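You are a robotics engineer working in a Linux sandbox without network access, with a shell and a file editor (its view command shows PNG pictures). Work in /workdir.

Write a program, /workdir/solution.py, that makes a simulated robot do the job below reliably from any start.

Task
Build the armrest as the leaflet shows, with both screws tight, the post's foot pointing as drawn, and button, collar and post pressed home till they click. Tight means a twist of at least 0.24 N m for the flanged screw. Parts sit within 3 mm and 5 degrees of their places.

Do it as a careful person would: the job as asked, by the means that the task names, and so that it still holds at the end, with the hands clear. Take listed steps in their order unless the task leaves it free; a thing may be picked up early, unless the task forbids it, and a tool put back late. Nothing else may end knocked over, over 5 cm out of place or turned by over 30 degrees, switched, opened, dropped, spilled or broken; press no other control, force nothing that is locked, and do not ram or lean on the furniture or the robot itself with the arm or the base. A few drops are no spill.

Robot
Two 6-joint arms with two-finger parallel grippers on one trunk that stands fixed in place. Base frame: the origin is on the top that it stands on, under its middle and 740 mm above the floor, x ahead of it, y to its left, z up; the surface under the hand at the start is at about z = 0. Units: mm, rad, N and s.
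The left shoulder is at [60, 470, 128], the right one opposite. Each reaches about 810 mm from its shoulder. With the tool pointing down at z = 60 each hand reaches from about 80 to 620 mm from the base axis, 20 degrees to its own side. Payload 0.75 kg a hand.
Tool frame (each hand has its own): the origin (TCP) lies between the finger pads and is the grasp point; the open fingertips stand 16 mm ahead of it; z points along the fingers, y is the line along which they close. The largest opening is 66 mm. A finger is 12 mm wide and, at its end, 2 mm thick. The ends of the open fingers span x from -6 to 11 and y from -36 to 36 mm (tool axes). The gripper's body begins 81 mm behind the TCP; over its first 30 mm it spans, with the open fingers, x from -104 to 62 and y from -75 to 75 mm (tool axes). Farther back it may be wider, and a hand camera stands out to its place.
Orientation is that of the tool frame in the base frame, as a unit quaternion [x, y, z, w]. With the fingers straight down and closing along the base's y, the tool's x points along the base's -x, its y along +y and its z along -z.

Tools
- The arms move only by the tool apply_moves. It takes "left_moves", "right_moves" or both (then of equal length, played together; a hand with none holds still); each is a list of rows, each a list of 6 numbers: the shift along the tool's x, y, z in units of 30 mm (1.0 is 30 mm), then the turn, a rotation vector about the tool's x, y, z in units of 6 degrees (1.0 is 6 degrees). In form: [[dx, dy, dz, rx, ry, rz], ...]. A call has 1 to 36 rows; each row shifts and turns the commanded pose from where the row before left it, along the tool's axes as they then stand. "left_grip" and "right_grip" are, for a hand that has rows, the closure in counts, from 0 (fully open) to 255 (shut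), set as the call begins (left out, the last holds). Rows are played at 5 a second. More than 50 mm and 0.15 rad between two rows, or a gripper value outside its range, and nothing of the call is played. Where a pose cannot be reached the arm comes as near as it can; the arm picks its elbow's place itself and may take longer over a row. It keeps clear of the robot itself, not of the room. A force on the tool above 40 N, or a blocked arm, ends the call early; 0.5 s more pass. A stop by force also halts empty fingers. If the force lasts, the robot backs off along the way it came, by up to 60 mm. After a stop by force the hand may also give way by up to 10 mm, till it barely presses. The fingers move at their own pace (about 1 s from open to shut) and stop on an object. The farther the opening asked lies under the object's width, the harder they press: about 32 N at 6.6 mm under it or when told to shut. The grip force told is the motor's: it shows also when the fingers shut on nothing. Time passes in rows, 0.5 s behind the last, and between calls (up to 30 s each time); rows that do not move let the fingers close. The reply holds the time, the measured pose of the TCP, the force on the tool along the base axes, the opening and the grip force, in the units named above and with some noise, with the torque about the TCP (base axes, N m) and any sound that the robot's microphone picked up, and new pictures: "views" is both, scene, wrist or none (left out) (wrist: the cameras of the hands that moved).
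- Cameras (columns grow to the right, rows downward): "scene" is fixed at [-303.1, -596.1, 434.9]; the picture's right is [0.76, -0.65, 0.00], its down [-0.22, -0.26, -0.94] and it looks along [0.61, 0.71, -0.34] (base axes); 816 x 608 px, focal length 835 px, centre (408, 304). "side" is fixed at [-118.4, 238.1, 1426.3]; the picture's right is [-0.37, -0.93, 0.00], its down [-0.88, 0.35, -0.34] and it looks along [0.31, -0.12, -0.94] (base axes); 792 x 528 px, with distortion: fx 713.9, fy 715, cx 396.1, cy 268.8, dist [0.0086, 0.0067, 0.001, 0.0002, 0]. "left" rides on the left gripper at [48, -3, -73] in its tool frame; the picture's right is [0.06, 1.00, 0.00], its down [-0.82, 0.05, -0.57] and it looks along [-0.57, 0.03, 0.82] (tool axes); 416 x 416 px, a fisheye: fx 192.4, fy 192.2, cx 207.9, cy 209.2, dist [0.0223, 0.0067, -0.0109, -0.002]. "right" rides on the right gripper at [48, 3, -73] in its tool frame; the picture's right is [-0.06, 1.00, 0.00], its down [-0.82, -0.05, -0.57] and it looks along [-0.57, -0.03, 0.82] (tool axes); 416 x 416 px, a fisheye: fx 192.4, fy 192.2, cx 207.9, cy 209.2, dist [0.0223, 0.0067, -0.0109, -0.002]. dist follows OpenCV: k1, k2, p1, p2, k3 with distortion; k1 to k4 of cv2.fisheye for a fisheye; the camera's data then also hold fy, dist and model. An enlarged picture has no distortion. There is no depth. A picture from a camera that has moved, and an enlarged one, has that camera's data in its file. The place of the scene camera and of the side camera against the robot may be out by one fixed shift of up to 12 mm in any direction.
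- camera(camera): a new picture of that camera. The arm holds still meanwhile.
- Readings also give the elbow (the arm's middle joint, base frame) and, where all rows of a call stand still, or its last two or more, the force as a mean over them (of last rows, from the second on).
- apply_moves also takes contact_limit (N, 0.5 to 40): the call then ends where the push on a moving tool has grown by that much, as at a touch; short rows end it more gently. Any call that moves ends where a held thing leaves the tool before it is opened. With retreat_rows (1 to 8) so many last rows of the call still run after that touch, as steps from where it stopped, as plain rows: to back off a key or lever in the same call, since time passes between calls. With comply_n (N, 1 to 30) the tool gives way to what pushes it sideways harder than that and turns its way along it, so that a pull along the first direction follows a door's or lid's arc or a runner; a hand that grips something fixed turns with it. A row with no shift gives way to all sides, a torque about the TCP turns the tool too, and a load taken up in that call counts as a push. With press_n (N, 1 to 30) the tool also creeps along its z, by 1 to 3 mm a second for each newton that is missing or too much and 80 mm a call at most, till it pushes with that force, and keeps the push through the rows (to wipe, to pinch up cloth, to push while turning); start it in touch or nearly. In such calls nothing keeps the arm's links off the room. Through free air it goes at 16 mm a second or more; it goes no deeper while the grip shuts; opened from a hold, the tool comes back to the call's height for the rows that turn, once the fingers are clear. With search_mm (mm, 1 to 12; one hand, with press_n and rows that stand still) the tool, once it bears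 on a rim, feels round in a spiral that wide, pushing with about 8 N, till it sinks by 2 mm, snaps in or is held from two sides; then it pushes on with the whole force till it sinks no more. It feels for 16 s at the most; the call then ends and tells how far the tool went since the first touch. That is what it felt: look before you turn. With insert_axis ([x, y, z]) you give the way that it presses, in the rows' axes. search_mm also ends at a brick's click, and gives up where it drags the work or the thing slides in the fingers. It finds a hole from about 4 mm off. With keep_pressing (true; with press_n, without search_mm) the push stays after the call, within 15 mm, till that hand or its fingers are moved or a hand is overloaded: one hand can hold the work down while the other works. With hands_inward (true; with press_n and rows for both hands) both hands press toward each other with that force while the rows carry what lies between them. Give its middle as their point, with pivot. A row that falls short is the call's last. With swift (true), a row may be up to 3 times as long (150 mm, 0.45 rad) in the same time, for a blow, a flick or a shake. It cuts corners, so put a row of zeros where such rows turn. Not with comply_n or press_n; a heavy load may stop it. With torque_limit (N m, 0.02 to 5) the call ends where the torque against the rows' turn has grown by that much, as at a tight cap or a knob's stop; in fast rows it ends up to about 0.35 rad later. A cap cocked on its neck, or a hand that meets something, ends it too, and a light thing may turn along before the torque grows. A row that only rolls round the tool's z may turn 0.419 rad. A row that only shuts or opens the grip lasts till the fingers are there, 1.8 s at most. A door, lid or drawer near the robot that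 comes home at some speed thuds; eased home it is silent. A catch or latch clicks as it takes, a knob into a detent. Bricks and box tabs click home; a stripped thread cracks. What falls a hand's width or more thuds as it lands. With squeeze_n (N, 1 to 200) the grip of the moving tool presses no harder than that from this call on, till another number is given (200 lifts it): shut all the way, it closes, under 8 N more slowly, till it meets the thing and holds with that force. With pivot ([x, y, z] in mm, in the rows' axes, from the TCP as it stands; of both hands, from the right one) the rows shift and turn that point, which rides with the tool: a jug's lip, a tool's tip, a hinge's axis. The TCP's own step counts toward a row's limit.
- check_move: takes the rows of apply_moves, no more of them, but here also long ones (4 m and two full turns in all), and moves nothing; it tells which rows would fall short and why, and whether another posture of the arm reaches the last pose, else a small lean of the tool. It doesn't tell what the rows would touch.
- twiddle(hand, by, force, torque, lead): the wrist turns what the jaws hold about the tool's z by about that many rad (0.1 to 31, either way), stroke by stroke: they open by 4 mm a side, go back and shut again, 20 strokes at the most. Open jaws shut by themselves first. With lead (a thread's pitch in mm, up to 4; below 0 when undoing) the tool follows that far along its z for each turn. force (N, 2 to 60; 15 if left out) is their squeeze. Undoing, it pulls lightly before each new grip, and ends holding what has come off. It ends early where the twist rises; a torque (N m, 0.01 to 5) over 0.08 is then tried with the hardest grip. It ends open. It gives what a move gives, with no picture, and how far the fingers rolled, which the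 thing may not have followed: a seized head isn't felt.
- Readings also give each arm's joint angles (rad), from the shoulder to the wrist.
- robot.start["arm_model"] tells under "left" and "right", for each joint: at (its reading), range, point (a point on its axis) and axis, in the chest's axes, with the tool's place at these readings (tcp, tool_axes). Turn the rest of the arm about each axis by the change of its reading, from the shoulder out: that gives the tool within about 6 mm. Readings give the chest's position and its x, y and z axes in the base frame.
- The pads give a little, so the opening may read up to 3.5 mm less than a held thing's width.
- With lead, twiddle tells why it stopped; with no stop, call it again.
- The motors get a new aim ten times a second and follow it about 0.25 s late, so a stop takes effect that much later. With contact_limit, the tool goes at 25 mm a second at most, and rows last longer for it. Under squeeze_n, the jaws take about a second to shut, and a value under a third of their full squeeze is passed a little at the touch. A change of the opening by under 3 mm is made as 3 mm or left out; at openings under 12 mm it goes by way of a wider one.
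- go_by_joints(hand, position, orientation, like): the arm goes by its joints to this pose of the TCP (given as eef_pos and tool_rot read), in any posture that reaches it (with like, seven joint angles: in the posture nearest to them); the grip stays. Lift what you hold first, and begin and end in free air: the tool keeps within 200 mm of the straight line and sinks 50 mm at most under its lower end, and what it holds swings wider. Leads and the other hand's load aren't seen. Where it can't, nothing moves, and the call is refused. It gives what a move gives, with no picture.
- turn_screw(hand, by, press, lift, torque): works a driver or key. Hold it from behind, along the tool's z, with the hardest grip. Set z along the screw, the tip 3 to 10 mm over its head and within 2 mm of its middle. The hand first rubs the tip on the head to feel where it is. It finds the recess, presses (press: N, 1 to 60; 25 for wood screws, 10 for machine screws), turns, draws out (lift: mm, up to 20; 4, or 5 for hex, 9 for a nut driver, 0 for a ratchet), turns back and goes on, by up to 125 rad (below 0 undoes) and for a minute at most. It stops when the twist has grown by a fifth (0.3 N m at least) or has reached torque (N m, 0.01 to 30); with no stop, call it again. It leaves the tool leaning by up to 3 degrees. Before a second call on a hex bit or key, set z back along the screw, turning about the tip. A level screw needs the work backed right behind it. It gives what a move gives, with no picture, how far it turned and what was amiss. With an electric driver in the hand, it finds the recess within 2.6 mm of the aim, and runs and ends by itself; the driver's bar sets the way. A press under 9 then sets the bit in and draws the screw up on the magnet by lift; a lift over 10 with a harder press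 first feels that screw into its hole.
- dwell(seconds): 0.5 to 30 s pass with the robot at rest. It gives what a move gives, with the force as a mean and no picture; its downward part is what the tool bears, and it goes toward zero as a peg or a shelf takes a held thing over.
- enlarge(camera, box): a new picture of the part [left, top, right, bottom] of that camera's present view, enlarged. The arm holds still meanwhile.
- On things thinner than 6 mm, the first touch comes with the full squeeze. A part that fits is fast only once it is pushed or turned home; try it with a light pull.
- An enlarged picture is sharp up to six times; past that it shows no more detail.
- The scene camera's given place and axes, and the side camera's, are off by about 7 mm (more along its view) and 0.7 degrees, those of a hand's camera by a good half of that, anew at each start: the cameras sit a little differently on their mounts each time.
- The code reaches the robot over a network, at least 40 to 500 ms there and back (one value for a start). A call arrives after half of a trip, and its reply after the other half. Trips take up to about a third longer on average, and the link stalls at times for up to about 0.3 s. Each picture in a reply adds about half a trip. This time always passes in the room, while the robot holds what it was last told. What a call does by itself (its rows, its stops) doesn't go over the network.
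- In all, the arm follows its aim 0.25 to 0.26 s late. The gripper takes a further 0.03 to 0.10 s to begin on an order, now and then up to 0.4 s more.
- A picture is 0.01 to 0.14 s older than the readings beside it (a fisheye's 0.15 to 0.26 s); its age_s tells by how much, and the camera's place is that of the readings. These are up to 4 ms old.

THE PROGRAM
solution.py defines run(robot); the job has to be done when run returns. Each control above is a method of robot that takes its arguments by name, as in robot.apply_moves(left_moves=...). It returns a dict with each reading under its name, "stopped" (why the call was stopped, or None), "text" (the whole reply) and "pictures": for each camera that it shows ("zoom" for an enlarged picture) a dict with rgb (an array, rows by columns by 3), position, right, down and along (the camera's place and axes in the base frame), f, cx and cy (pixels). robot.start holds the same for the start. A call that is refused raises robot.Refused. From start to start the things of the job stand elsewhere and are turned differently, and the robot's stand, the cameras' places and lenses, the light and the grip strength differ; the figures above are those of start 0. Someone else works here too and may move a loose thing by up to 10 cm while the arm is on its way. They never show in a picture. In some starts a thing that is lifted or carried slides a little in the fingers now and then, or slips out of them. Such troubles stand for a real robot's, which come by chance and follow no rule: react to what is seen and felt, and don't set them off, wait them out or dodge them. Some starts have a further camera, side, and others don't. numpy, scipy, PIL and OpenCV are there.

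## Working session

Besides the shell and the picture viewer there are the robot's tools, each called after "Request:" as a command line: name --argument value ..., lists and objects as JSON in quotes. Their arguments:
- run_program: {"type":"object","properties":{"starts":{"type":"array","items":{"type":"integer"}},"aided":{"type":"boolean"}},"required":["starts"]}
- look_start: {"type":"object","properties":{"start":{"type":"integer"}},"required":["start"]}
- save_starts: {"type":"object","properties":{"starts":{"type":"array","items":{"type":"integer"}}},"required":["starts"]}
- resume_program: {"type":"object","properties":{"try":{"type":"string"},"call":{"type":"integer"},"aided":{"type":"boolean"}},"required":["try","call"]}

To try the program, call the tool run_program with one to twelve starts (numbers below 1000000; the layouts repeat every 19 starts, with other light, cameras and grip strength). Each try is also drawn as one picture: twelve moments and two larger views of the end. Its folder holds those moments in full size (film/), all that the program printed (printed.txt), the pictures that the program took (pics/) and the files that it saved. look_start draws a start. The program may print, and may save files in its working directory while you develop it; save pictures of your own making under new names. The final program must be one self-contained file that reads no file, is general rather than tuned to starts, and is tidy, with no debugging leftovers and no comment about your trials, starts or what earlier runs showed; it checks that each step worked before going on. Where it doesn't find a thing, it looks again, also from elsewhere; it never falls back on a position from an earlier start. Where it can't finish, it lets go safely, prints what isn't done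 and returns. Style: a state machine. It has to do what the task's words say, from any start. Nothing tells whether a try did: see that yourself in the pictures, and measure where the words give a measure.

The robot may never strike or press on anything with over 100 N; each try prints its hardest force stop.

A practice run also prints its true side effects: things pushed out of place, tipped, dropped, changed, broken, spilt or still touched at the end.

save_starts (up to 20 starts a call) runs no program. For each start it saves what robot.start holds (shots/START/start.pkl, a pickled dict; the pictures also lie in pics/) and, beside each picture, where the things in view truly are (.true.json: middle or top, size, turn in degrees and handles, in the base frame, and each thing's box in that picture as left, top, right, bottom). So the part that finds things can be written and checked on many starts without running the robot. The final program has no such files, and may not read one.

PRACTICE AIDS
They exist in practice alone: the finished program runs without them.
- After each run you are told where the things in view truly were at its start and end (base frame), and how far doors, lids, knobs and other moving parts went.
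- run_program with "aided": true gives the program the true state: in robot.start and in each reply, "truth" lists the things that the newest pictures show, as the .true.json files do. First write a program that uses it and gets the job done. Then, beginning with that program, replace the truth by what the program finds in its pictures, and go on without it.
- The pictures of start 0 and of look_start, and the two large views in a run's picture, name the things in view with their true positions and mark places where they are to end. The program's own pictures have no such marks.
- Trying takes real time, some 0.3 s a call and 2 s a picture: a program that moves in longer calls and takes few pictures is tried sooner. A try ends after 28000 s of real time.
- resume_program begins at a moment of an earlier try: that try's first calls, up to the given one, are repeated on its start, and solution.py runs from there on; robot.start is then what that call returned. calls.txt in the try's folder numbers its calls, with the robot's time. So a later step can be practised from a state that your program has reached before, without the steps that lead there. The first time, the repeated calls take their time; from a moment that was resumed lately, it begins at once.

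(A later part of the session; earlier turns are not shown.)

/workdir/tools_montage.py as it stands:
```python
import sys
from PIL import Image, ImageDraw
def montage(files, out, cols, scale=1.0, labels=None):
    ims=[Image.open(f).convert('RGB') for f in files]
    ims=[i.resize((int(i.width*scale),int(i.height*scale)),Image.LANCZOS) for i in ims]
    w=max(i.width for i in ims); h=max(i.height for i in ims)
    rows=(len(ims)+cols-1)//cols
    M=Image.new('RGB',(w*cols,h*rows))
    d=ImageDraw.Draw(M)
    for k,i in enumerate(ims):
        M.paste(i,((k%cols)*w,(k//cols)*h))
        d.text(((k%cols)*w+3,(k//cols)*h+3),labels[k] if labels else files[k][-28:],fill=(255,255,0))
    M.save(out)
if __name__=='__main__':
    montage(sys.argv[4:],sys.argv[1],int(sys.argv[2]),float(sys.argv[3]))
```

Request:
run_program --starts '[7]'

```text
start 7: the program ran to its end; ended at 2 s after 8 calls; force stops 0; side effects: none; picture: runs/002_start7/film.png
truly, at the start (base frame, mm): backing plate middle [385.0, 190.0, 24.0], turned 0.0 degrees; arm sleeve middle [459.0, 363.0, 50.0], turned -100.0 degrees; button spring middle [265.0, -142.0, 13.0], turned 66.0 degrees; flanged screw middle [430.0, -167.0, 9.0], turned -127.0 degrees; flanged screw middle [294.0, 109.0, 9.0], turned 53.0 degrees; height button middle [228.0, -52.0, 11.0], turned -90.0 degrees; guide collar middle [328.0, -210.0, 9.0], turned -95.0 degrees; arm post middle [503.0, -185.0, 22.0], turned 125.0 degrees; arm pad middle [395.0, -15.0, 31.0], turned -90.0 degrees; cross screwdriver middle [379.0, -355.0, 15.0], turned 17.0 degrees; leaflet middle [679.0, 25.0, 133.0], turned -90.0 degrees
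truly, at the end (base frame, mm): backing plate middle [385.0, 190.0, 24.0], turned 0.0 degrees; arm sleeve middle [459.0, 363.0, 50.0], turned -100.0 degrees; button spring middle [265.0, -142.0, 13.0], turned 66.0 degrees; flanged screw middle [430.0, -167.0, 9.0], turned -127.0 degrees; flanged screw middle [294.0, 109.0, 9.0], turned 53.0 degrees; height button middle [228.0, -52.0, 11.0], turned -90.0 degrees; guide collar middle [328.0, -210.0, 9.0], turned -95.0 degrees; arm post middle [503.0, -185.0, 22.0], turned 125.0 degrees; arm pad middle [395.0, -15.0, 31.0], turned -90.0 degrees; cross screwdriver middle [379.0, -355.0, 15.0], turned 17.0 degrees
h, approached as far as the arm can: row 3 (row 3: joint 5 at its end (1 is at the shoulder); short by 8.0 mm and 0.0 rad)
right_eef_pos: [307.6, -176.4, 370.8]
right_tool_rot: [0.0, 1.0, -0.001, 0.001]
right_force: [-4.7, -6.6, -6.7]
right_wrist_torque: [0.09, -0.06, 0.05]
right_gripper_width: 65.9
right_gripper_force: 0.0
right_joint angles: [0.871, 0.265, 0.0, 0.71, -0.003, 2.168, 0.869]
right_elbow: [147.0, -366.0, 402.1]
left joints allow a turn about the tool's z of: [3.84, -2.094]
right joints allow a turn about the tool's z of: [2.094, -3.84]
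chest position: [-0.0, -0.1, 128.0]
chest axes: [[1.0, 0.0, 0.0], [0.0, 1.0, 0.0], [0.0, 0.0, 1.0]]
{'position': array([-330.5, -547.4,  380. ]), 'right': array([ 0.6257, -0.7801,  0.    ]), 'down': array([-0.1894, -0.1519, -0.9701]), 'along': array([ 0.7567,  0.6069, -0.2428]), 'f': 2004.6, 'cx': 67.2, 'cy': 349.6, 'age_s': 0.092, 'rgb': (608, 816, 3)}
{'position': array([-330.5, -547.4,  380. ]), 'right': array([ 0.6257, -0.7801,  0.    ]), 'down': array([-0.1894, -0.1519, -0.9701]), 'along': array([ 0.7567,  0.6069, -0.2428]), 'f': 4534.1, 'cx': -64.3, 'cy': 727.4, 'age_s': 0.088, 'rgb': (608, 816, 3)}
{'position': array([-330.5, -547.4,  380. ]), 'right': array([ 0.6257, -0.7801,  0.    ]), 'down': array([-0.1894, -0.1519, -0.9701]), 'along': array([ 0.7567,  0.6069, -0.2428]), 'f': 4534.1, 'cx': -770.0, 'cy': 673.1, 'age_s': 0.084, 'rgb': (608, 816, 3)}
{'position': array([-330.5, -547.4,  380. ]), 'right': array([ 0.6257, -0.7801,  0.    ]), 'down': array([-0.1894, -0.1519, -0.9701]), 'along': array([ 0.7567,  0.6069, -0.2428]), 'f': 4534.1, 'cx': 44.3, 'cy': 374.6, 'age_s': 0.07, 'rgb': (608, 816, 3)}
{'position': array([-330.5, -547.4,  380. ]), 'right': array([ 0.6257, -0.7801,  0.    ]), 'down': array([-0.1894, -0.1519, -0.9701]), 'along': array([ 0.7567,  0.6069, -0.2428]), 'f': 4534.1, 'cx': -607.1, 'cy': 320.3, 'age_s': 0.066, 'rgb': (608, 816, 3)}
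{'position': array([-330.5, -547.4,  380. ]), 'right': array([ 0.6257, -0.7801,  0.    ]), 'down': array([-0.1894, -0.1519, -0.9701]), 'along': array([ 0.7567,  0.6069, -0.2428]), 'f': 4534.1, 'cx': 125.7, 'cy': 76.0, 'age_s': 0.085, 'rgb': (608, 816, 3)}
{'position': array([-330.5, -547.4,  380. ]), 'right': array([ 0.6257, -0.7801,  0.    ]), 'down': array([-0.1894, -0.1519, -0.9701]), 'along': array([ 0.7567,  0.6069, -0.2428]), 'f': 4534.1, 'cx': -607.1, 'cy': 21.7, 'age_s': 0.095, 'rgb': (608, 816, 3)}
5.43 times; it has an f, cx and cy of its own
```

```bash
cd /workdir; ls -R runs | head -50; head -c 2500 runs/002_start7/printed.txt; cat runs/002_start7/calls.txt; python3 tools_montage.py tmp/m1.png 2 1 runs/002_start7/pics/00[3-8]_zoom.png
```

```text
runs:
002_start7

runs/002_start7:
calls.txt
film
film.png
pics
printed.txt
solution.py

runs/002_start7/film:
00_0s.png
01_0s.png
02_0s.png
03_0s.png
04_0s.png
05_0s.png
06_2s.png
07_2s.png
08_2s.png
09_2s.png
10_2s.png
11_2s.png

runs/002_start7/pics:
000_left.json
000_left.png
000_right.json
000_right.png
000_scene.json
000_scene.png
000_side.json
000_side.png
002_zoom.json
002_zoom.png
003_zoom.json
003_zoom.png
004_zoom.json
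004_zoom.png
005_zoom.json
005_zoom.png
006_zoom.json
006_zoom.png
007_zoom.json
007_zoom.png
008_zoom.json
008_zoom.png
/workdir/runs/002_start7 ['.link', 'solution.py', 'printed.txt', 'pics'] 3.13.15 (main, Aug  5 2026, 12:25:43) [GCC 15.3.0] 2
['Refused', 'start']
time_s: 1.2
left_eef_pos: [322.7, 145.1, 354.7]
left_tool_rot: [0.001, 1.0, 0.0, 0.0]
left_force: [-6.0, 6.9, -8.1]
left_wrist_torque: [-0.05, -0.07, 0.02]
left_gripper_width: 65.9
left_gripper_force: 0.1
left_joint angles: [0.89, 0.41, 0.0, 0.539, 0.002, 2.194, 0.888]
left_elbow: [169.1, 334.9, 380.0]
left hand out of reach, approached as far as the arm can: row 3 (row 3: joint 5 at its end (1 is at the shoulder); short by 8.0 mm and 0.0 rad)
right_eef_pos: [307.6, -176.4, 370.8]
right_tool_rot: [0.0, 1.0, -0.001, 0.001]
right_force: [-4.7, -6.6, -6.7]
right_wrist_torque: [0.09, -0.06, 0.05]
right_gripper_width: 65.9
right_gripper_force: 0.0
right_joint angles: [0.871, 0.265, 0.0, 0.71, -0.003, 2.168, 0.869]
right_elbow: [147.0, -366.0, 402.1]
left joints allow a turn about the tool's z of: [3.84, -2.094]
right joints allow a turn about the tool's z of: [2.094, -3.84]
chest position: [-0.0, -0.1, 128.0]
chest axes: [[1.0, 0.0, 0.0], [0.0, 1.0, 0.0], [0.0, 0.0, 1.0]]
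{'position': array([-330.5, -547.4,  380. ]), 'right': array([ 0.6257, -0.7801,  0.    ]), 'down': array([-0.1894, -0.1519, -0.9701]), 'along': array([ 0.7567,  0.6069, -0.2428]), 'f': 2004.6, 'cx': 67.2, 'cy': 349.6, 'age_s': 0.092, 'rgb': (608, 816, 3)}
{'position': array([-330.5, -547.4,  380. ]), 'right': array([ 0.6257, -0.7801,  0.    ]), 'down': array([-0.1894, -0.1519, -0.9701]), 'along': array([ 0.7567,  0.6069, -0.2428]), 'f': 4534.1, 'cx': -64.3, 'cy': 727.4, 'age_s': 0.088, 'rgb': (608, 816, 3)}
{'position': array([-330.5, -547.4,  380. ]), 'right': array([ 0.6257, -0.7801,  0.    ]), 'down': array([-0.1894, -0.1519, -0.9701]), 'along': array([ 0.7567,  0.6069, -0.2428]), 'f': 4534.1, 'cx': -770.0, 'cy': 673.1, 'age_s': 0.084, 'rgb': (608, 816, 3)}
{'position': array([-330.5, -547.4,  380. ]), 'right': array([ 0.6257, -0.7801,  0.    ]), 'down': array([-0.1894, -0.1519, -0.9701]), 'along': array([ 0.7567,  0.6069, -0.2428]), 'f': 4534.1, 'cx': 44.3, 'cy': 374.6, 'age_s': 0.07, 'rgb': (608, 816, 3)}
{'position': array([-330.5, -547.4,  380. ]), 'right': array([ 0.6257, -0.7801,  0.    ]), 'down': array([-0.1894, -0.1519, -0.9701]), 'along': array([ 0.7567,  0.6069, -0.2428]), 'f': 4534.1, 'cx': -607.1, 'cy': 320.3, 'age_s': 0.066, 'rgb': (608, 816, 3)}
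{'position': array([-330.5, -547.4,  380. ]), 'right': array([ 0.6257, -0.7801,  0.    1 1.2 s apply_moves
2 1.3 s enlarge
3 1.4 s enlarge
4 1.5 s enlarge
5 1.6 s enlarge
6 1.8 s enlarge
7 1.9 s enlarge
8 2.0 s enlarge
```

View /workdir/tmp/m1.png

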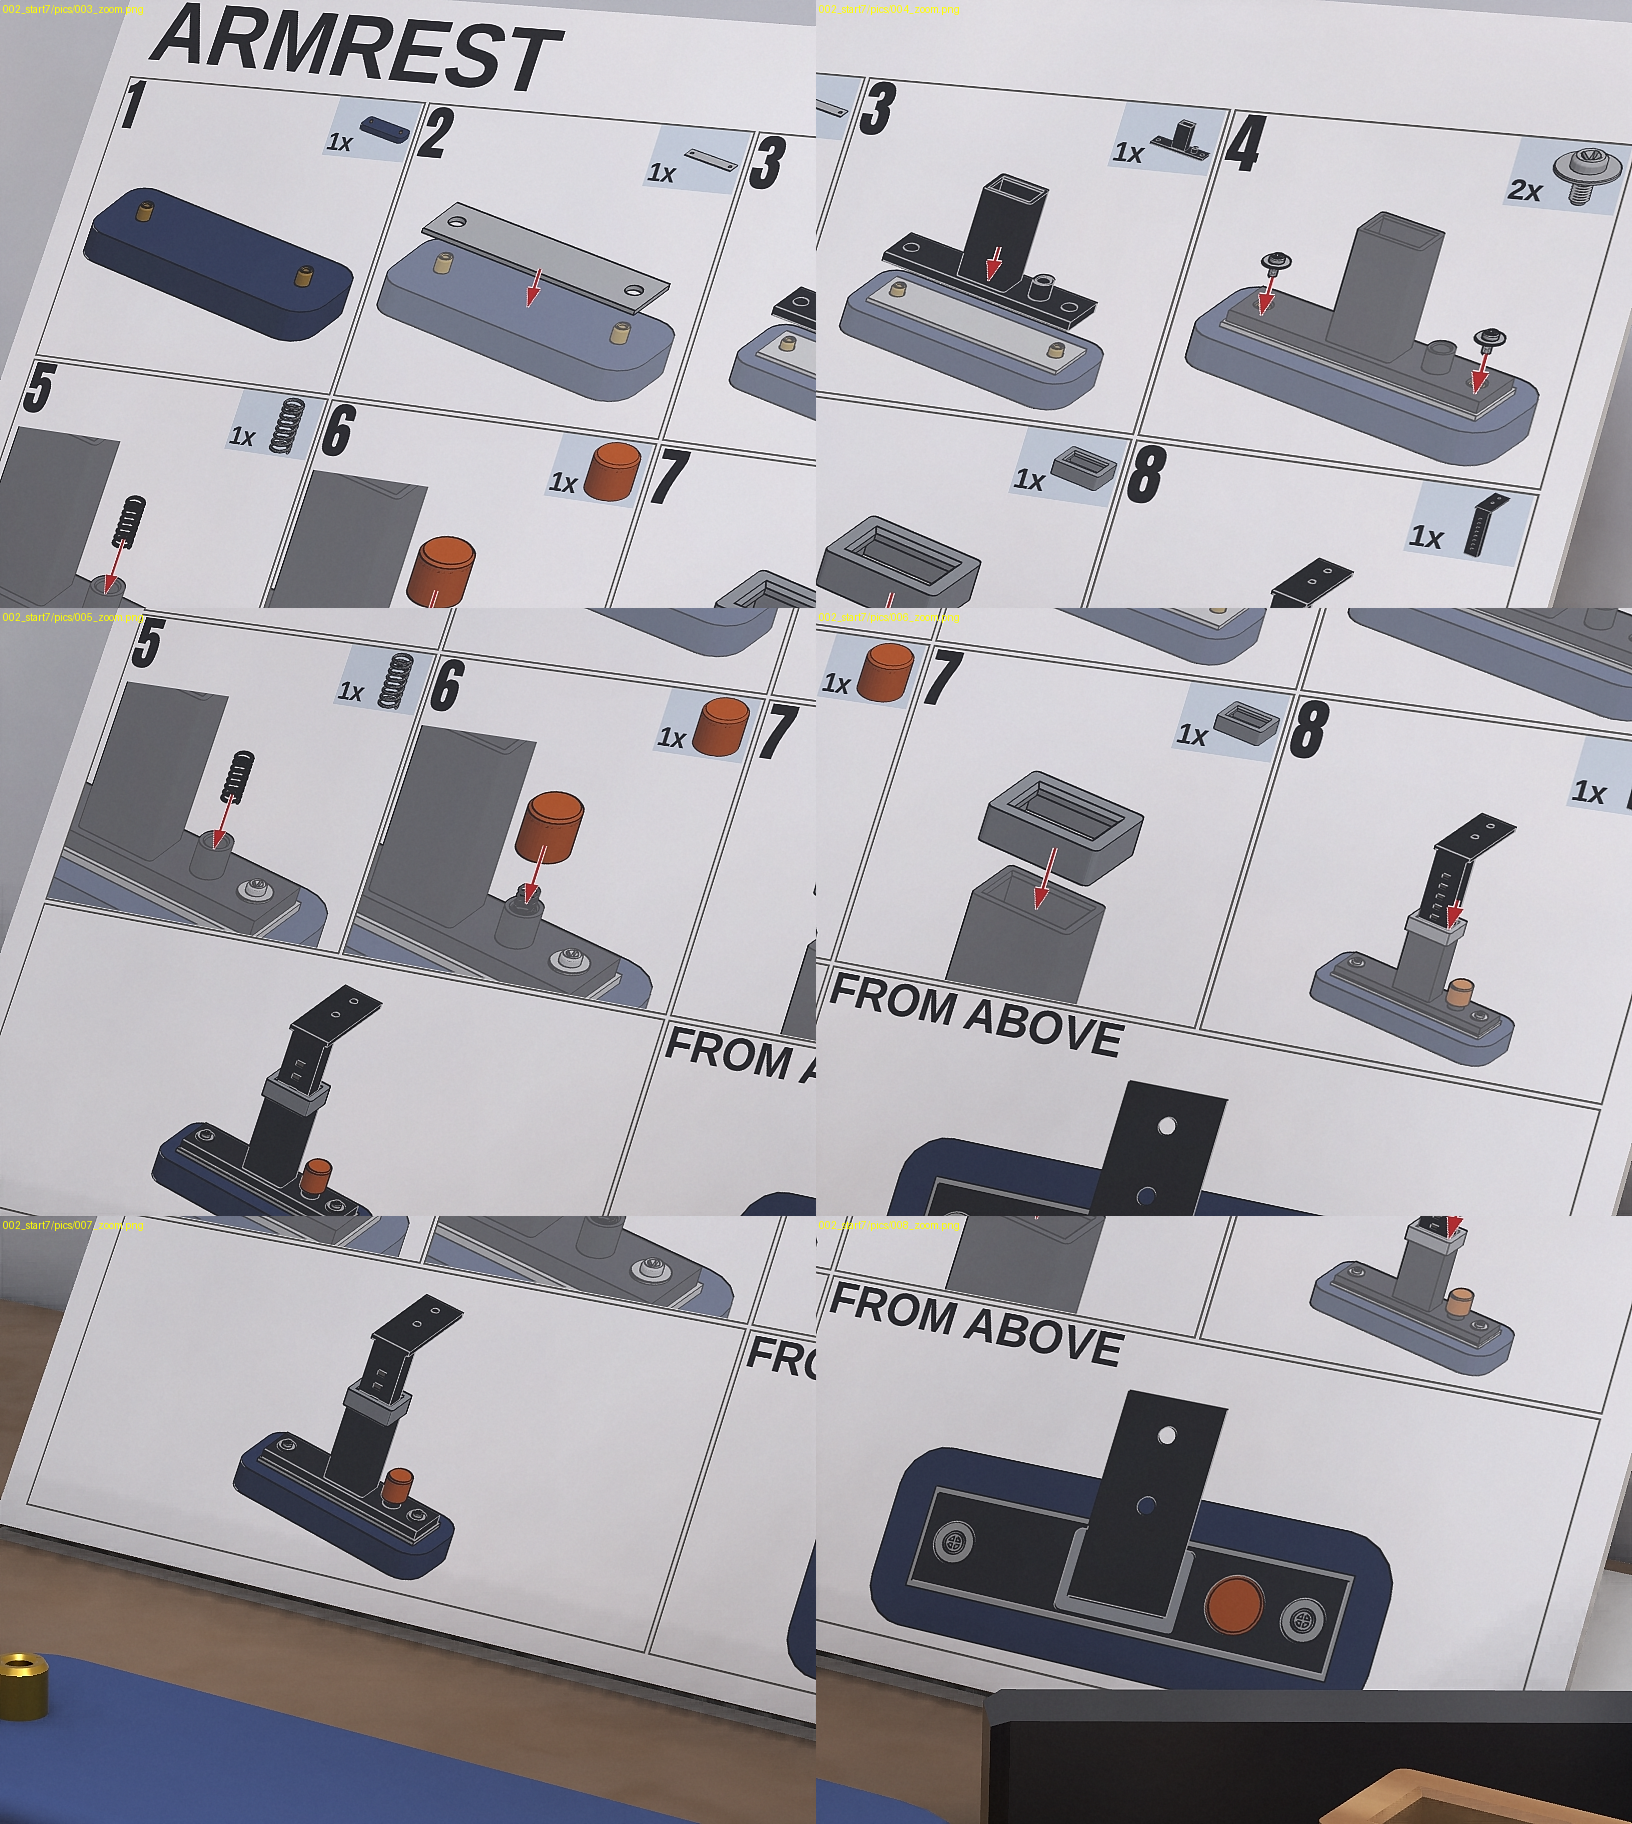

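```bash
cd /workdir; mkdir -p dev; cat > dev/basic.py <<'E'
import pickle, numpy as np
from scipy.spatial.transform import Rotation as Rot
DOWN=np.diag([-1.,1.,-1.])
def Rz(a): return Rot.from_rotvec([0,0,np.radians(a)]).as_matrix()
def Ry(a): return Rot.from_rotvec([0,np.radians(a),0]).as_matrix()
def Rx(a): return Rot.from_rotvec([np.radians(a),0,0]).as_matrix()
class Rec:
    def __init__(s,robot):
        s.r=robot; s.log=[('start',{},robot.start)]; s.last=robot.start; s.Refused=robot.Refused; s.start=robot.start
    def __getattr__(s,n):
        def f(**k):
            r=getattr(s.r,n)(**k); s.log.append((n,k,r))
            if 'left_eef_pos' in r: s.last=r
            return r
        return f
    def save(s): pickle.dump(s.log,open('log.pkl','wb'))
    def pose(s,h): return np.array(s.last[h+'_eef_pos']),Rot.from_quat(s.last[h+'_tool_rot']).as_matrix()
    def rows(s,h,p,R,step=25,ang=0.1):
        p0,R0=s.pose(h); d=np.array(p)-p0; rv=Rot.from_matrix(R0.T@R).as_rotvec()
        n=int(max(1,np.ceil(np.linalg.norm(d)/step),np.ceil(np.linalg.norm(rv)/ang)))
        out=[]
        for i in range(n):
            Ri=R0@Rot.from_rotvec(rv*i/n).as_matrix()
            out.append(list(Ri.T@d/n/30)+list(np.degrees(rv/n)/6))
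        return out
    def go(s,h,p,R,it=2,v=True,**k):
        for i in range(it):
            rows=s.rows(h,p,R)
            for j in range(0,len(rows),36): r=s.apply_moves(**{h+'_moves':rows[j:j+36]},**k)
            p1,R1=s.pose(h)
            if v: print(h,'err',np.round(p1-p,1),np.round(np.degrees(Rot.from_matrix(R1@R.T).as_rotvec()),1),'F',r[h+'_force'],r['stopped'])
        return r
E
cat > solution.py <<'E'
import sys; sys.path.insert(0,'/workdir/dev')
from basic import *
def run(robot):
    b=Rec(robot)
    h='right'
    b.go(h,[330,-100,150],DOWN,it=4)
    for i in range(3):
        r=b.apply_moves(right_moves=[[0]*6]*2); print('zero',r['right_eef_pos'],r['right_force'])
    for ax in range(3):
        for sg in (1,-1):
            for i in range(6):
                row=[0]*6; row[ax]=sg/30
                r=b.apply_moves(right_moves=[row]); print(ax,sg,r['right_eef_pos'],r['right_force'],r['right_tool_rot'])
    r=b.camera(camera='right'); print(r['text']); print(r.keys())
    for box in ([104,104,312,312],[150,150,266,266],[20,60,200,240],[60,180,356,416]):
        r=b.enlarge(camera='right',box=box)
        print({k:(v if k!='rgb' else v.shape) for k,v in r['pictures']['zoom'].items()},r['text'])
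    r=b.apply_moves(right_moves=[[0]*6],right_grip=255); print(r['text'])
    r=b.enlarge(camera='right',box=[104,104,312,312])
    print(r.get('truth'))
    b.save()
E
```

```text
(no output)
```

Request:
run_program --starts '[7]' --aided true

```text
start 7: the program ran to its end; ended at 38 s after 50 calls; force stops 0; side effects: none; picture: runs/003_start7/film.png
truly, at the start (base frame, mm): backing plate middle [385.0, 190.0, 24.0], turned 0.0 degrees; arm sleeve middle [459.0, 363.0, 50.0], turned -100.0 degrees; button spring middle [265.0, -142.0, 13.0], turned 66.0 degrees; flanged screw middle [430.0, -167.0, 9.0], turned -127.0 degrees; flanged screw middle [294.0, 109.0, 9.0], turned 53.0 degrees; height button middle [228.0, -52.0, 11.0], turned -90.0 degrees; guide collar middle [328.0, -210.0, 9.0], turned -95.0 degrees; arm post middle [503.0, -185.0, 22.0], turned 125.0 degrees; arm pad middle [395.0, -15.0, 31.0], turned -90.0 degrees; cross screwdriver middle [379.0, -355.0, 15.0], turned 17.0 degrees; leaflet middle [679.0, 25.0, 133.0], turned -90.0 degrees
truly, at the end (base frame, mm): backing plate middle [385.0, 190.0, 24.0], turned 0.0 degrees; arm sleeve middle [459.0, 363.0, 50.0], turned -100.0 degrees; button spring middle [265.0, -142.0, 13.0], turned 66.0 degrees; flanged screw middle [430.0, -167.0, 9.0], turned -127.0 degrees; flanged screw middle [294.0, 109.0, 9.0], turned 53.0 degrees; height button middle [228.0, -52.0, 11.0], turned -90.0 degrees; guide collar middle [328.0, -210.0, 9.0], turned -95.0 degrees; arm post middle [503.0, -185.0, 22.0], turned 125.0 degrees; arm pad middle [395.0, -15.0, 31.0], turned -90.0 degrees; cross screwdriver middle [379.0, -355.0, 15.0], turned 17.0 degrees;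 leaflet middle [679.0, 25.0, 133.0], turned -90.0 degrees
: 0.206, 'rgb': (416, 416, 3)} 0.50 times; it has an f, cx and cy of its own
time_s: 37.9
left_eef_pos: [324.4, 142.9, 266.4]
left_tool_rot: [0.001, 1.0, 0.005, -0.003]
left_force: [0.0, -0.2, 0.7]
left_mean force: [-0.22, 0.05, -0.31]
left_wrist_torque: [-0.02, -0.02, 0.0]
left_gripper_width: 65.9
left_gripper_force: 0.1
left_joint angles: [0.89, 0.241, 0.0, 1.126, 0.0, 1.789, 0.888]
left_elbow: [140.9, 369.9, 405.2]
right_eef_pos: [327.6, -100.8, 140.6]
right_tool_rot: [-0.001, 1.0, -0.009, -0.008]
right_force: [-3.0, -2.6, -1.7]
right_mean force: [-2.25, -2.92, -2.57]
right_wrist_torque: [0.11, -0.08, -0.01]
right_gripper_width: 0.0
right_gripper_force: 25.1
right_joint angles: [0.942, 0.37, 0.0, 1.353, 0.003, 1.442, 0.941]
right_elbow: [155.6, -337.2, 385.9]
right joints allow a turn about the tool's z of: [2.094, -4.014]
chest position: [-0.0, -0.1, 128.0]
chest axes: [[1.0, 0.0, 0.0], [0.0, 1.0, 0.0], [0.0, 0.0, 1.0]]
[{'name': 'backing plate', 'centre': [385.0, 190.0, 24.0], 'size': [204.0, 48.0, 4.0], 'yaw': 0.0, 'tilt': 0, 'foot_top_z': [22.0, 26.0]}, {'name': 'arm sleeve', 'centre': [459.0, 363.0, 50.0], 'size': [200.0, 42.0, 100.0], 'yaw': -100.0, 'tilt': 0, 'foot_top_z': [0.0, 100.0]}, {'name': 'button spring', 'centre': [265.0, -142.0, 13.0], 'size': [11.0, 11.0, 26.0], 'yaw': 66.0, 'tilt': 0, 'foot_top_z': [0.0, 26.0]}, {'name': 'flanged screw', 'centre': [430.0, -167.0, 9.0], 'size': [20.0, 20.0, 17.0], 'yaw': -127.0, 'tilt': 0, 'foot_top_z': [0.0, 17.0]}, {'name': 'flanged screw', 'centre': [294.0, 109.0, 9.0], 'size': [20.0, 20.0, 17.0], 'yaw': 53.0, 'tilt': 0, 'foot_top_z': [0.0, 17.0]}, {'name': 'height button', 'centre': [228.0, -52.0, 11.0], 'size': [27.0, 27.0, 22.0], 'yaw': -90.0, 'tilt': 0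, 'foot_top_z': [0.0, 22.0]}, {'name': 'guide collar', 'centre': [328.0, -210.0, 9.0], 'size': [58.0, 38.0, 17.0], 'yaw': -95.0, 'tilt': 0, 'foot_top_z': [0.0, 17.0]}, {'name': 'arm post', 'centre': [503.0, -185.0, 22.0], 'size': [48.0, 97.0, 155.0], 'yaw': 125.0, 'tilt': 88, 'foot_top_z': [-4.0, 48.0]}, {'name': 'arm pad', 'centre': [395.0, -15.0, 31.0], 'size': [240.0, 85.0, 38.0], 'yaw': -90.0, 'tilt': 0, 'foot_top_z': [12.0, 50.0]}, {'name': 'cross screwdriver', 'centre': [379.0, -355.0, 15.0], 'size': [204.0, 34.0, 31.0], 'yaw': 17.0, 'tilt': 0, 'foot_top_z': [0.0, 31.0], 'handles': [[325.0, -371.0, 15.0]]}, {'name': 'leaflet', 'centre': [679.0, 25.0, 133.0], 'size': [420.0, 193.0, 265.0], 'yaw': -90.0, 'tilt': 0, 'foot_top_z': [0.0, 265.0]}]
```

```bash
cd /workdir; head -75 runs/003_start7/printed.txt | cut -c1-420 | grep -v "^left_\|^chest"; ls runs/003_start7/pics; python3 tools_montage.py tmp/m1.png 3 1.3 runs/003_start7/pics/04*.png runs/003_start7/pics/05*.png
```

```text
right err [ 0.2 -1.4  5.7] [-0.2  0.  -0.1] F [-2.0, -4.0, -0.1] None
right err [1.5 1.3 1. ] [ 0.6 -0.6  0.1] F [0.9, 1.6, 3.1] None
right err [ 0.8 -0.1 -1.3] [ 0.  -0.1  0.1] F [-3.0, -3.3, 0.3] None
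right err [ 0.3 -0.6 -1.1] [-0.2  0.   0.1] F [-3.4, -5.2, -1.9] None
zero [330.3, -100.5, 148.9] [-2.4, -4.1, -1.5]
zero [330.3, -100.4, 148.9] [-1.9, -4.3, -0.4]
zero [330.2, -100.3, 148.8] [-2.3, -3.8, -0.5]
0 1 [328.8, -99.4, 148.8] [1.5, 1.9, 1.3] [-0.001, 1.0, -0.001, -0.002]
0 1 [328.3, -99.5, 148.3] [1.9, 2.1, 2.2] [-0.001, 1.0, -0.002, -0.002]
0 1 [326.7, -100.3, 146.4] [2.0, 2.7, 1.8] [-0.001, 1.0, -0.004, -0.004]
0 1 [326.0, -99.7, 146.2] [1.2, 1.8, 1.2] [-0.001, 1.0, -0.004, -0.004]
0 1 [324.0, -99.7, 144.5] [2.9, 3.1, 1.8] [-0.001, 1.0, -0.006, -0.005]
0 1 [323.6, -99.6, 144.3] [3.3, 3.4, 1.1] [-0.001, 1.0, -0.006, -0.005]
0 -1 [323.5, -99.6, 144.2] [1.4, 2.3, 2.0] [-0.001, 1.0, -0.006, -0.005]
0 -1 [323.5, -99.6, 144.2] [0.8, 0.5, 1.7] [-0.001, 1.0, -0.006, -0.005]
0 -1 [323.5, -99.6, 144.2] [-1.0, -0.1, 0.0] [-0.001, 1.0, -0.006, -0.005]
0 -1 [324.7, -100.0, 144.5] [-3.7, -5.2, -1.9] [-0.001, 1.0, -0.006, -0.005]
0 -1 [325.0, -100.0, 144.7] [-2.6, -3.8, -1.3] [-0.001, 1.0, -0.005, -0.005]
0 -1 [325.1, -99.9, 144.8] [-3.6, -3.8, -1.9] [-0.001, 1.0, -0.005, -0.005]
1 1 [325.9, -99.2, 146.0] [-4.6, -5.9, -1.8] [-0.001, 1.0, -0.004, -0.004]
1 1 [326.5, -98.9, 146.6] [-3.3, -5.7, -1.5] [-0.001, 1.0, -0.003, -0.003]
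1 1 [326.9, -98.1, 147.8] [-4.7, -5.8, -2.7] [-0.001, 1.0, -0.002, -0.003]
1 1 [327.4, -97.6, 147.6] [-5.6, -6.6, -2.0] [-0.001, 1.0, -0.002, -0.003]
1 1 [328.1, -96.6, 146.8] [-4.9, -5.6, -1.8] [-0.001, 1.0, -0.002, -0.003]
1 1 [328.8, -95.8, 147.5] [-5.1, -6.3, -2.7] [-0.001, 1.0, -0.002, -0.003]
1 -1 [328.8, -95.8, 147.5] [-1.5, -1.6, 0.0] [-0.001, 1.0, -0.002, -0.003]
1 -1 [328.8, -95.8, 147.4] [-1.9, -1.8, -0.2] [-0.001, 1.0, -0.002, -0.003]
1 -1 [328.5, -96.5, 146.1] [1.8, 3.0, 2.2] [-0.001, 1.0, -0.003, -0.003]
1 -1 [327.3, -98.0, 143.9] [2.3, 4.6, 2.0] [-0.001, 1.0, -0.006, -0.006]
1 -1 [327.6, -98.5, 143.5] [1.8, 3.5, 2.3] [-0.001, 1.0, -0.006, -0.006]
1 -1 [327.2, -99.6, 141.7] [2.9, 5.0, 1.9] [-0.001, 1.0, -0.008, -0.007]
2 1 [327.6, -100.0, 141.6] [1.6, 2.7, 0.8] [-0.001, 1.0, -0.008, -0.007]
2 1 [327.9, -99.7, 141.3] [1.2, 2.1, 1.4] [-0.001, 1.0, -0.007, -0.006]
2 1 [328.1, -99.4, 140.9] [3.3, 3.0, 1.4] [-0.001, 1.0, -0.006, -0.005]
2 1 [328.3, -99.4, 140.8] [1.8, 2.7, 0.4] [-0.001, 1.0, -0.005, -0.005]
2 1 [328.5, -99.0, 140.3] [2.1, 3.4, 1.7] [-0.001, 1.0, -0.005, -0.005]
2 1 [328.6, -98.9, 139.1] [2.1, 2.9, 2.5] [-0.001, 1.0, -0.004, -0.004]
2 -1 [328.5, -99.1, 138.7] [1.7, 2.9, 0.7] [-0.001, 1.0, -0.004, -0.004]
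2 -1 [328.4, -99.2, 138.6] [0.5, 2.4, 1.8] [-0.001, 1.0, -0.004, -0.005]
2 -1 [328.1, -99.7, 138.5] [-0.5, -0.9, -2.4] [-0.001, 1.0, -0.006, -0.006]
2 -1 [327.7, -100.2, 138.6] [-1.1, -1.9, -2.5] [-0.001, 1.0, -0.008, -0.007]
2 -1 [327.7, -100.2, 138.8] [-0.9, -1.6, -1.8] [-0.001, 1.0, -0.007, -0.007]
2 -1 [327.5, -100.5, 140.0] [-2.9, -2.7, -2.9] [-0.001, 1.0, -0.008, -0.008]
taken
dict_keys(['stopped', 'text', 'taken', 'truth', 'pictures'])
{'position': array([280. , -96.1, 213.3]), 'right': array([ 0.0596,  0.998 , -0.0181]), 'down': array([ 0.8255, -0.039 ,  0.5632]), 'along': array([ 0.5613, -0.0485, -0.8262]), 'f': 311.7, 'cx': 207.6, 'cy': 210.8, 'age_s': 0.201, 'rgb': (416, 416, 3)} 1.62 times; it has an f, cx and cy of its own
{'position': array([280. , -96.1, 213.3]), 'right': array([ 0.0596,  0.998 , -0.0181]), 'down': array([ 0.8255, -0.0391,  0.5632]), 'along': array([ 0.5614, -0.0485, -0.8262]), 'f': 649.3, 'cx': 207.4, 'cy': 212.3, 'age_s': 0.21, 'rgb': (416, 416, 3)} 3.37 times; it has an f, cx and cy of its own
{'position': array([280. , -96.1, 213.3]), 'right': array([ 0.0596,  0.998 , -0.018 ]), 'down': array([ 0.8254, -0.0391,  0.5632]), 'along': array([ 0.5614, -0.0485, -0.8262]), 'f': 174.6, 'cx': 374.2, 'cy': 374.2, 'age_s': 0.186, 'rgb': (416, 416, 3)} 0.91 times; it has an f, cx and cy of its own
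{'position': array([280. , -96.1, 213.4]), 'right': array([ 0.0596,  0.998 , -0.018 ]), 'down': array([ 0.8254, -0.0391,  0.5632]), 'along': array([ 0.5614, -0.0484, -0.8262]), 'f': 97.0, 'cx': 207.8, 'cy': 207.8, 'age_s': 0.206, 'rgb': (416, 416, 3)} 0.50 times; it has an f, cx and cy of its own
time_s: 37.9
right_eef_pos: [327.6, -100.8, 140.6]
right_tool_rot: [-0.001, 1.0, -0.009, -0.008]
right_force: [-3.0, -2.6, -1.7]
right_mean force: [-2.25, -2.92, -2.57]
right_wrist_torque: [0.11, -0.08, -0.01]
right_gripper_width: 0.0
right_gripper_force: 25.1
right_joint angles: [0.942, 0.37, 0.0, 1.353, 0.003, 1.442, 0.941]
right_elbow: [155.6, -337.2, 385.9]
right joints allow a turn about the tool's z of: [2.094, -4.014]
[{'name': 'backing plate', 'centre': [385.0, 190.0, 24.0], 'size': [204.0, 48.0, 4.0], 'yaw': 0.0, 'tilt': 0, 'foot_top_z': [22.0, 26.0]}, {'name': 'arm sleeve', 'centre': [459.0, 363.0, 50.0], 'size': [200.0, 42.0, 100.0], 'yaw': -100.0, 'tilt': 0, 'foot_top_z': [0.0, 100.0]}, {'name': 'button spring', 'centre': [265.0, -142.0, 13.0], 'size': [11.0, 11.0, 26.0], 'yaw': 66.0, 'tilt': 0, 'foot_top_z': [0.0, 26.0]}, {'
000_left.json
000_left.png
000_right.json
000_right.png
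000_scene.json
000_scene.png
000_side.json
000_side.png
050_right.json
050_right.png
051_zoom.json
051_zoom.png
052_zoom.json
052_zoom.png
053_zoom.json
053_zoom.png
054_zoom.json
054_zoom.png
057_zoom.json
057_zoom.pngTraceback (most recent call last):
  File "/workdir/tools_montage.py", line 15, in <module>
    montage(sys.argv[4:],sys.argv[1],int(sys.argv[2]),float(sys.argv[3]))
    ~~~~~~~^^^^^^^^^^^^^^^^^^^^^^^^^^^^^^^^^^^^^^^^^^^^^^^^^^^^^^^^^^^^^^
  File "/workdir/tools_montage.py", line 4, in montage
    ims=[Image.open(f).convert('RGB') for f in files]
         ~~~~~~~~~~^^^
    fp = builtins.open(filename, "rb")
FileNotFoundError: [Errno 2] No such file or directory: 'runs/003_start7/pics/04*.png'
```

View /workdir/tmp/m1.png

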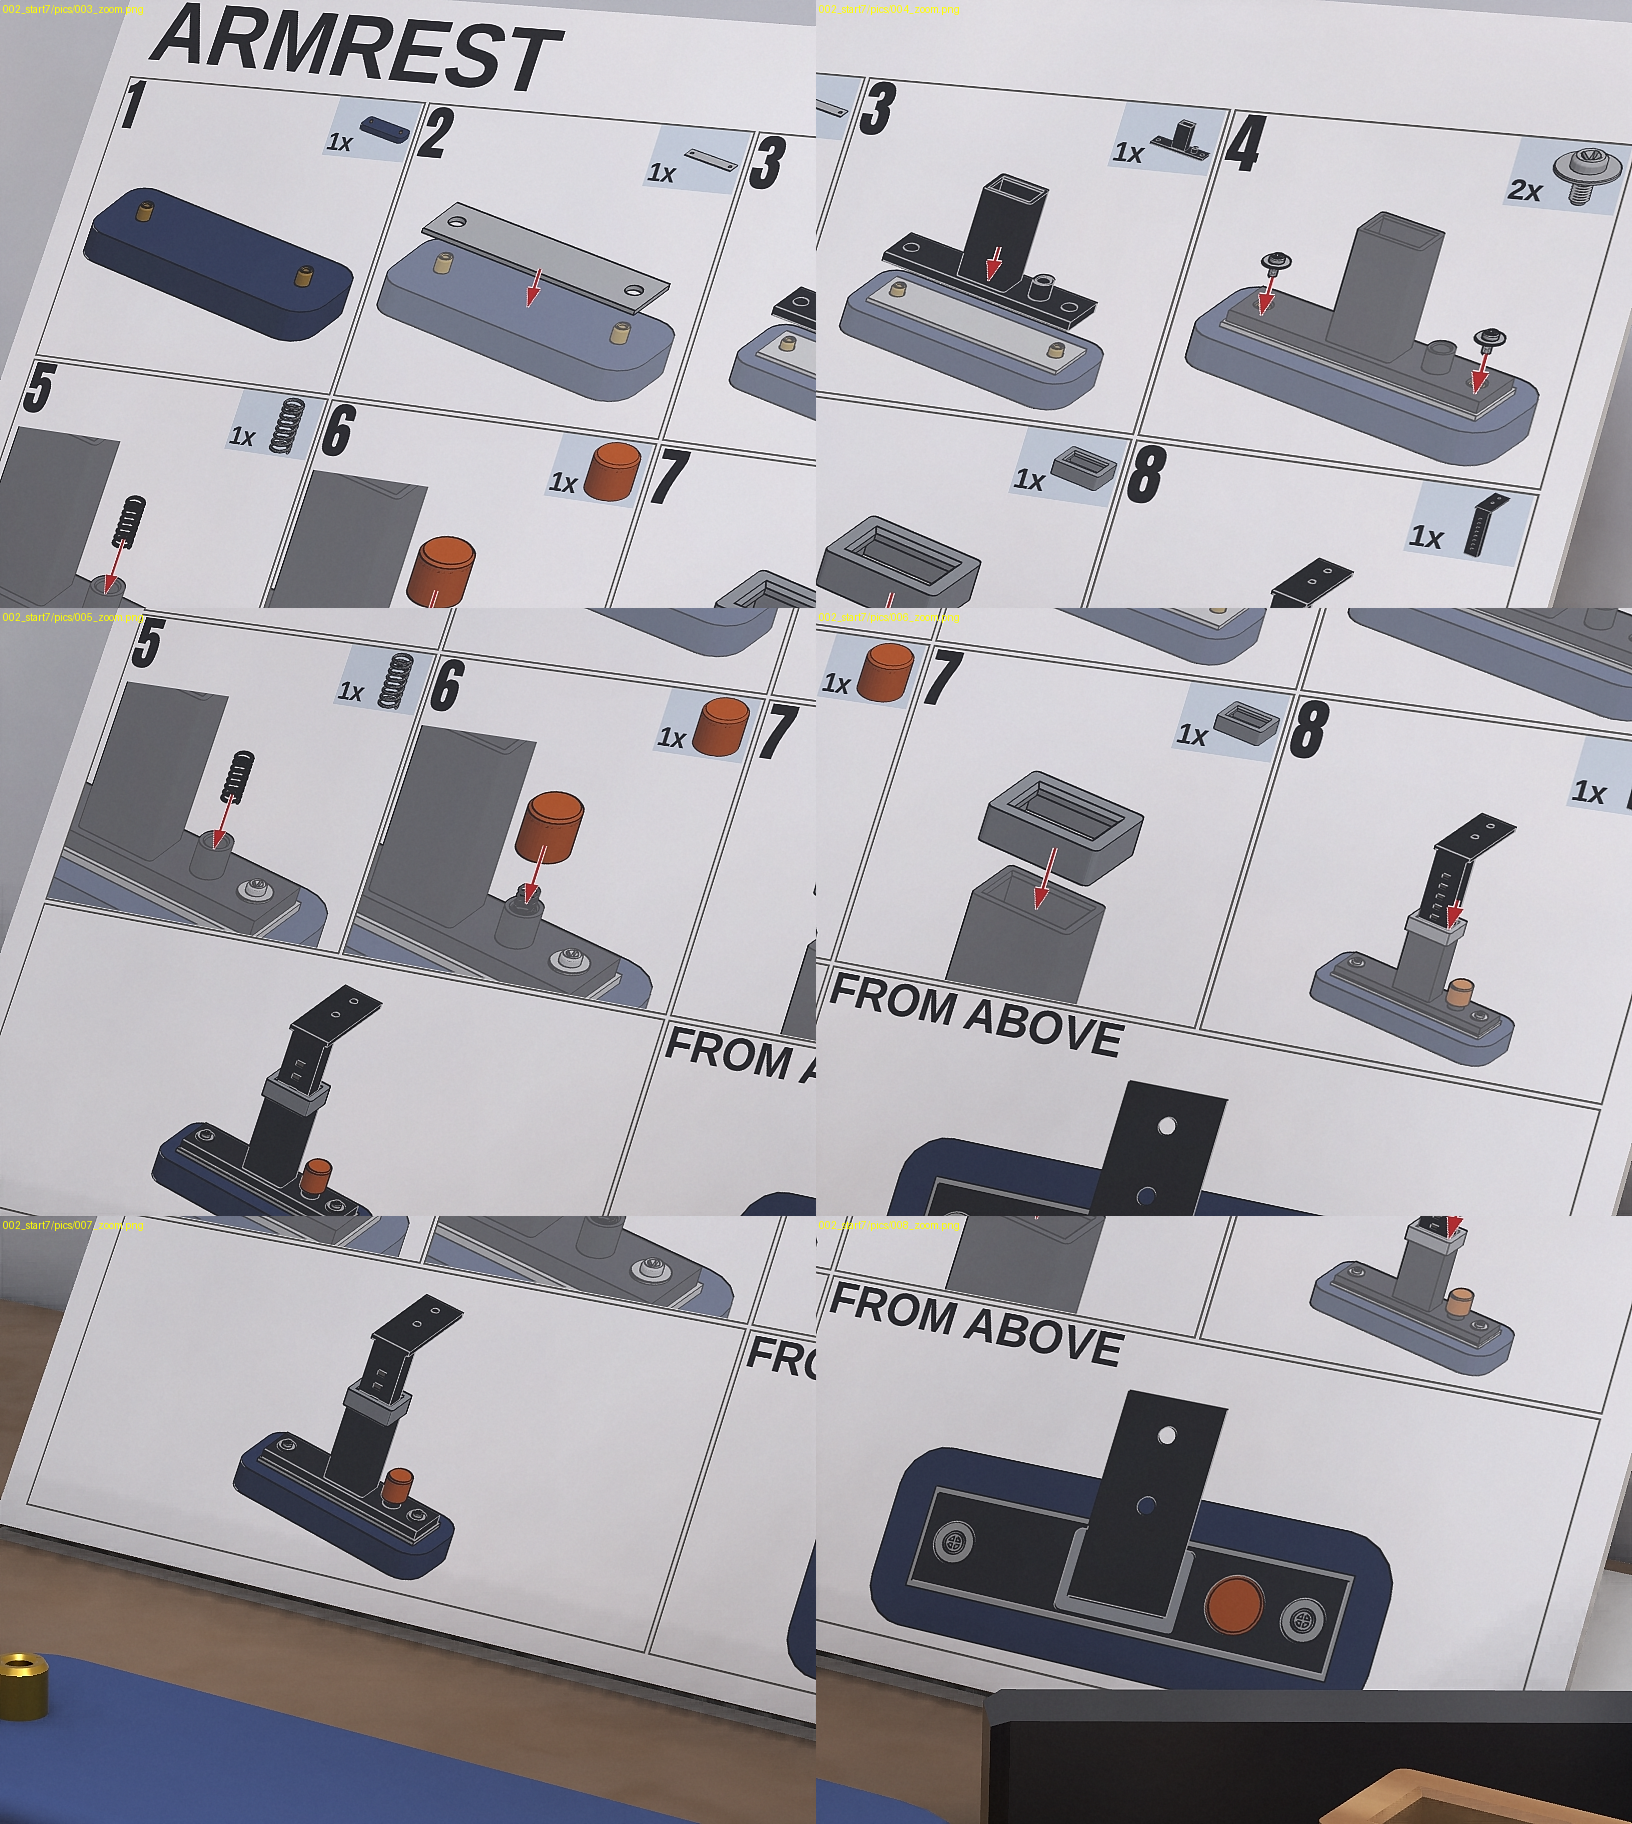

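```bash
cd /workdir; python3 tools_montage.py tmp/m2.png 3 1.1 runs/003_start7/pics/05*.png
```

```text
(no output)
```

View /workdir/tmp/m2.png

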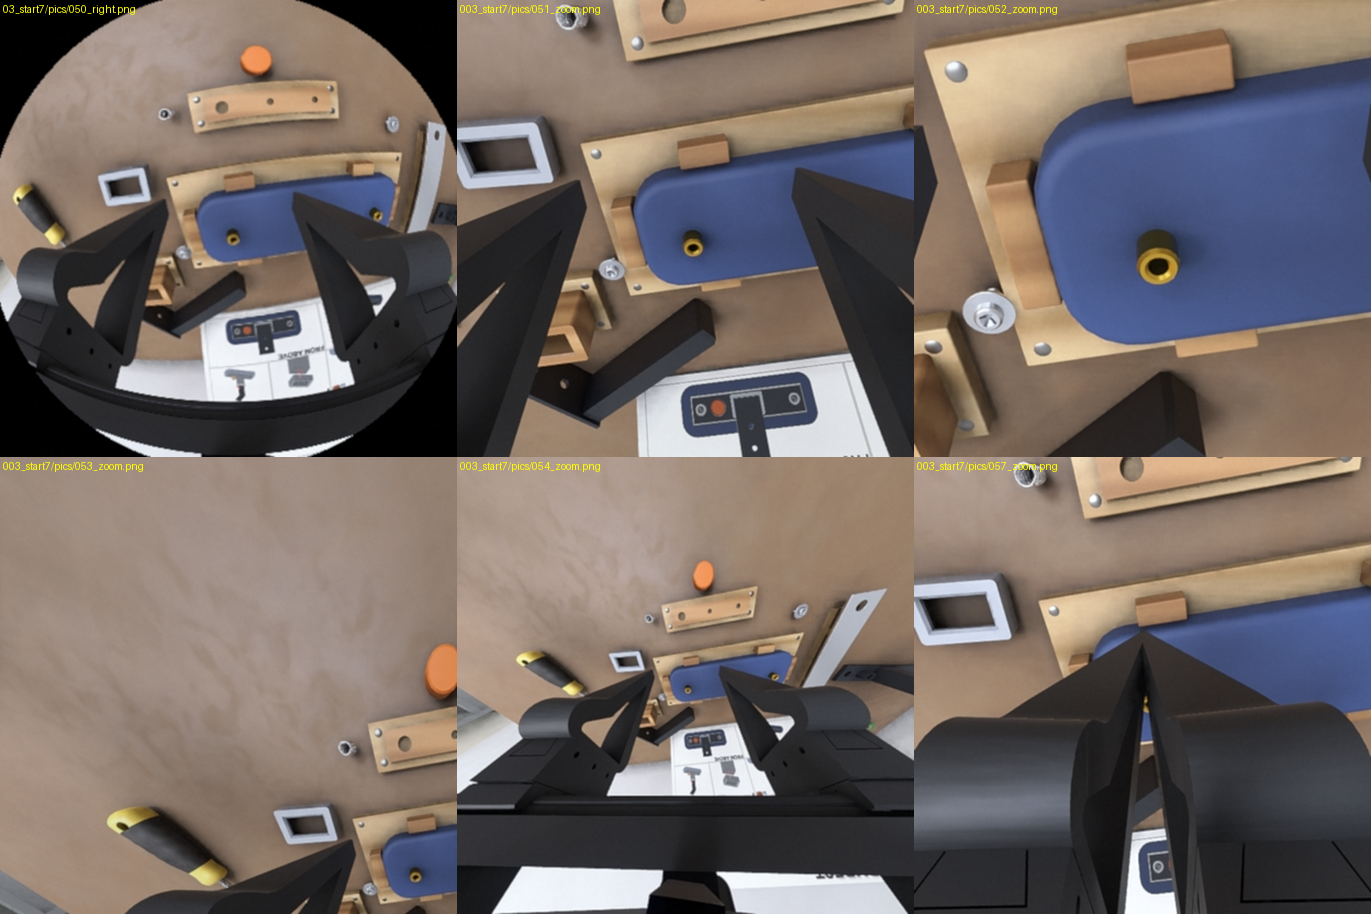

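```bash
cd /workdir; cat >> dev/basic.py <<'E'
def project(c,P):
    P=np.atleast_2d(np.asarray(P,float)); M=np.array([c['right'],c['down'],c['along']])
    X=(P-np.array(c['position']))@M.T
    if c.get('model')=='fisheye':
        r=np.hypot(X[:,0],X[:,1])+1e-12; th=np.arctan2(r,X[:,2]); k=c['dist']
        d=th*(1+k[0]*th**2+k[1]*th**4+k[2]*th**6+k[3]*th**8)
        return np.c_[c['f']*d*X[:,0]/r+c['cx'],c['fy']*d*X[:,1]/r+c['cy']]
    return np.c_[c['f']*X[:,0]/X[:,2]+c['cx'],c.get('fy',c['f'])*X[:,1]/X[:,2]+c['cy']]
def zoom_on(b,cam,c,p,rad):
    u=project(c,p)[0]; d=np.linalg.norm(np.array(p)-np.array(c['position'])); H,W=c['rgb'].shape[:2]
    hw=max(rad/d*c['f'],W/12); hh=hw*H/W
    u=[np.clip(u[0],hw,W-hw),np.clip(u[1],hh,H-hh)]
    return b.enlarge(camera=cam,box=[float(u[0]-hw),float(u[1]-hh),float(u[0]+hw),float(u[1]+hh)])
E
cat > solution.py <<'E'
import sys; sys.path.insert(0,'/workdir/dev')
from basic import *
def run(robot):
    b=Rec(robot)
    b.go('left',[120,330,250],DOWN,it=1); b.go('right',[120,-300,250],DOWN,it=1)
    T={t['name']:t for t in robot.start['truth']}
    pad=np.array(T['arm pad']['centre'])
    pts=[(pad+[0,-70,0],60),(pad+[0,70,0],60),(pad+[-110,0,-15],80),(pad+[80,-190,0],50),(pad+[-10,205,-10],100)]+[(t['centre'],20) for t in robot.start['truth'] if t['name'] not in('arm pad','leaflet','backing plate')]
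    for cam in ('scene','side'):
        if cam not in robot.start['pictures']: continue
        c=b.camera(camera=cam)['pictures'][cam]
        for p,r in pts: zoom_on(b,cam,c,p,r)
    b.save()
E
```

```text
(no output)
```

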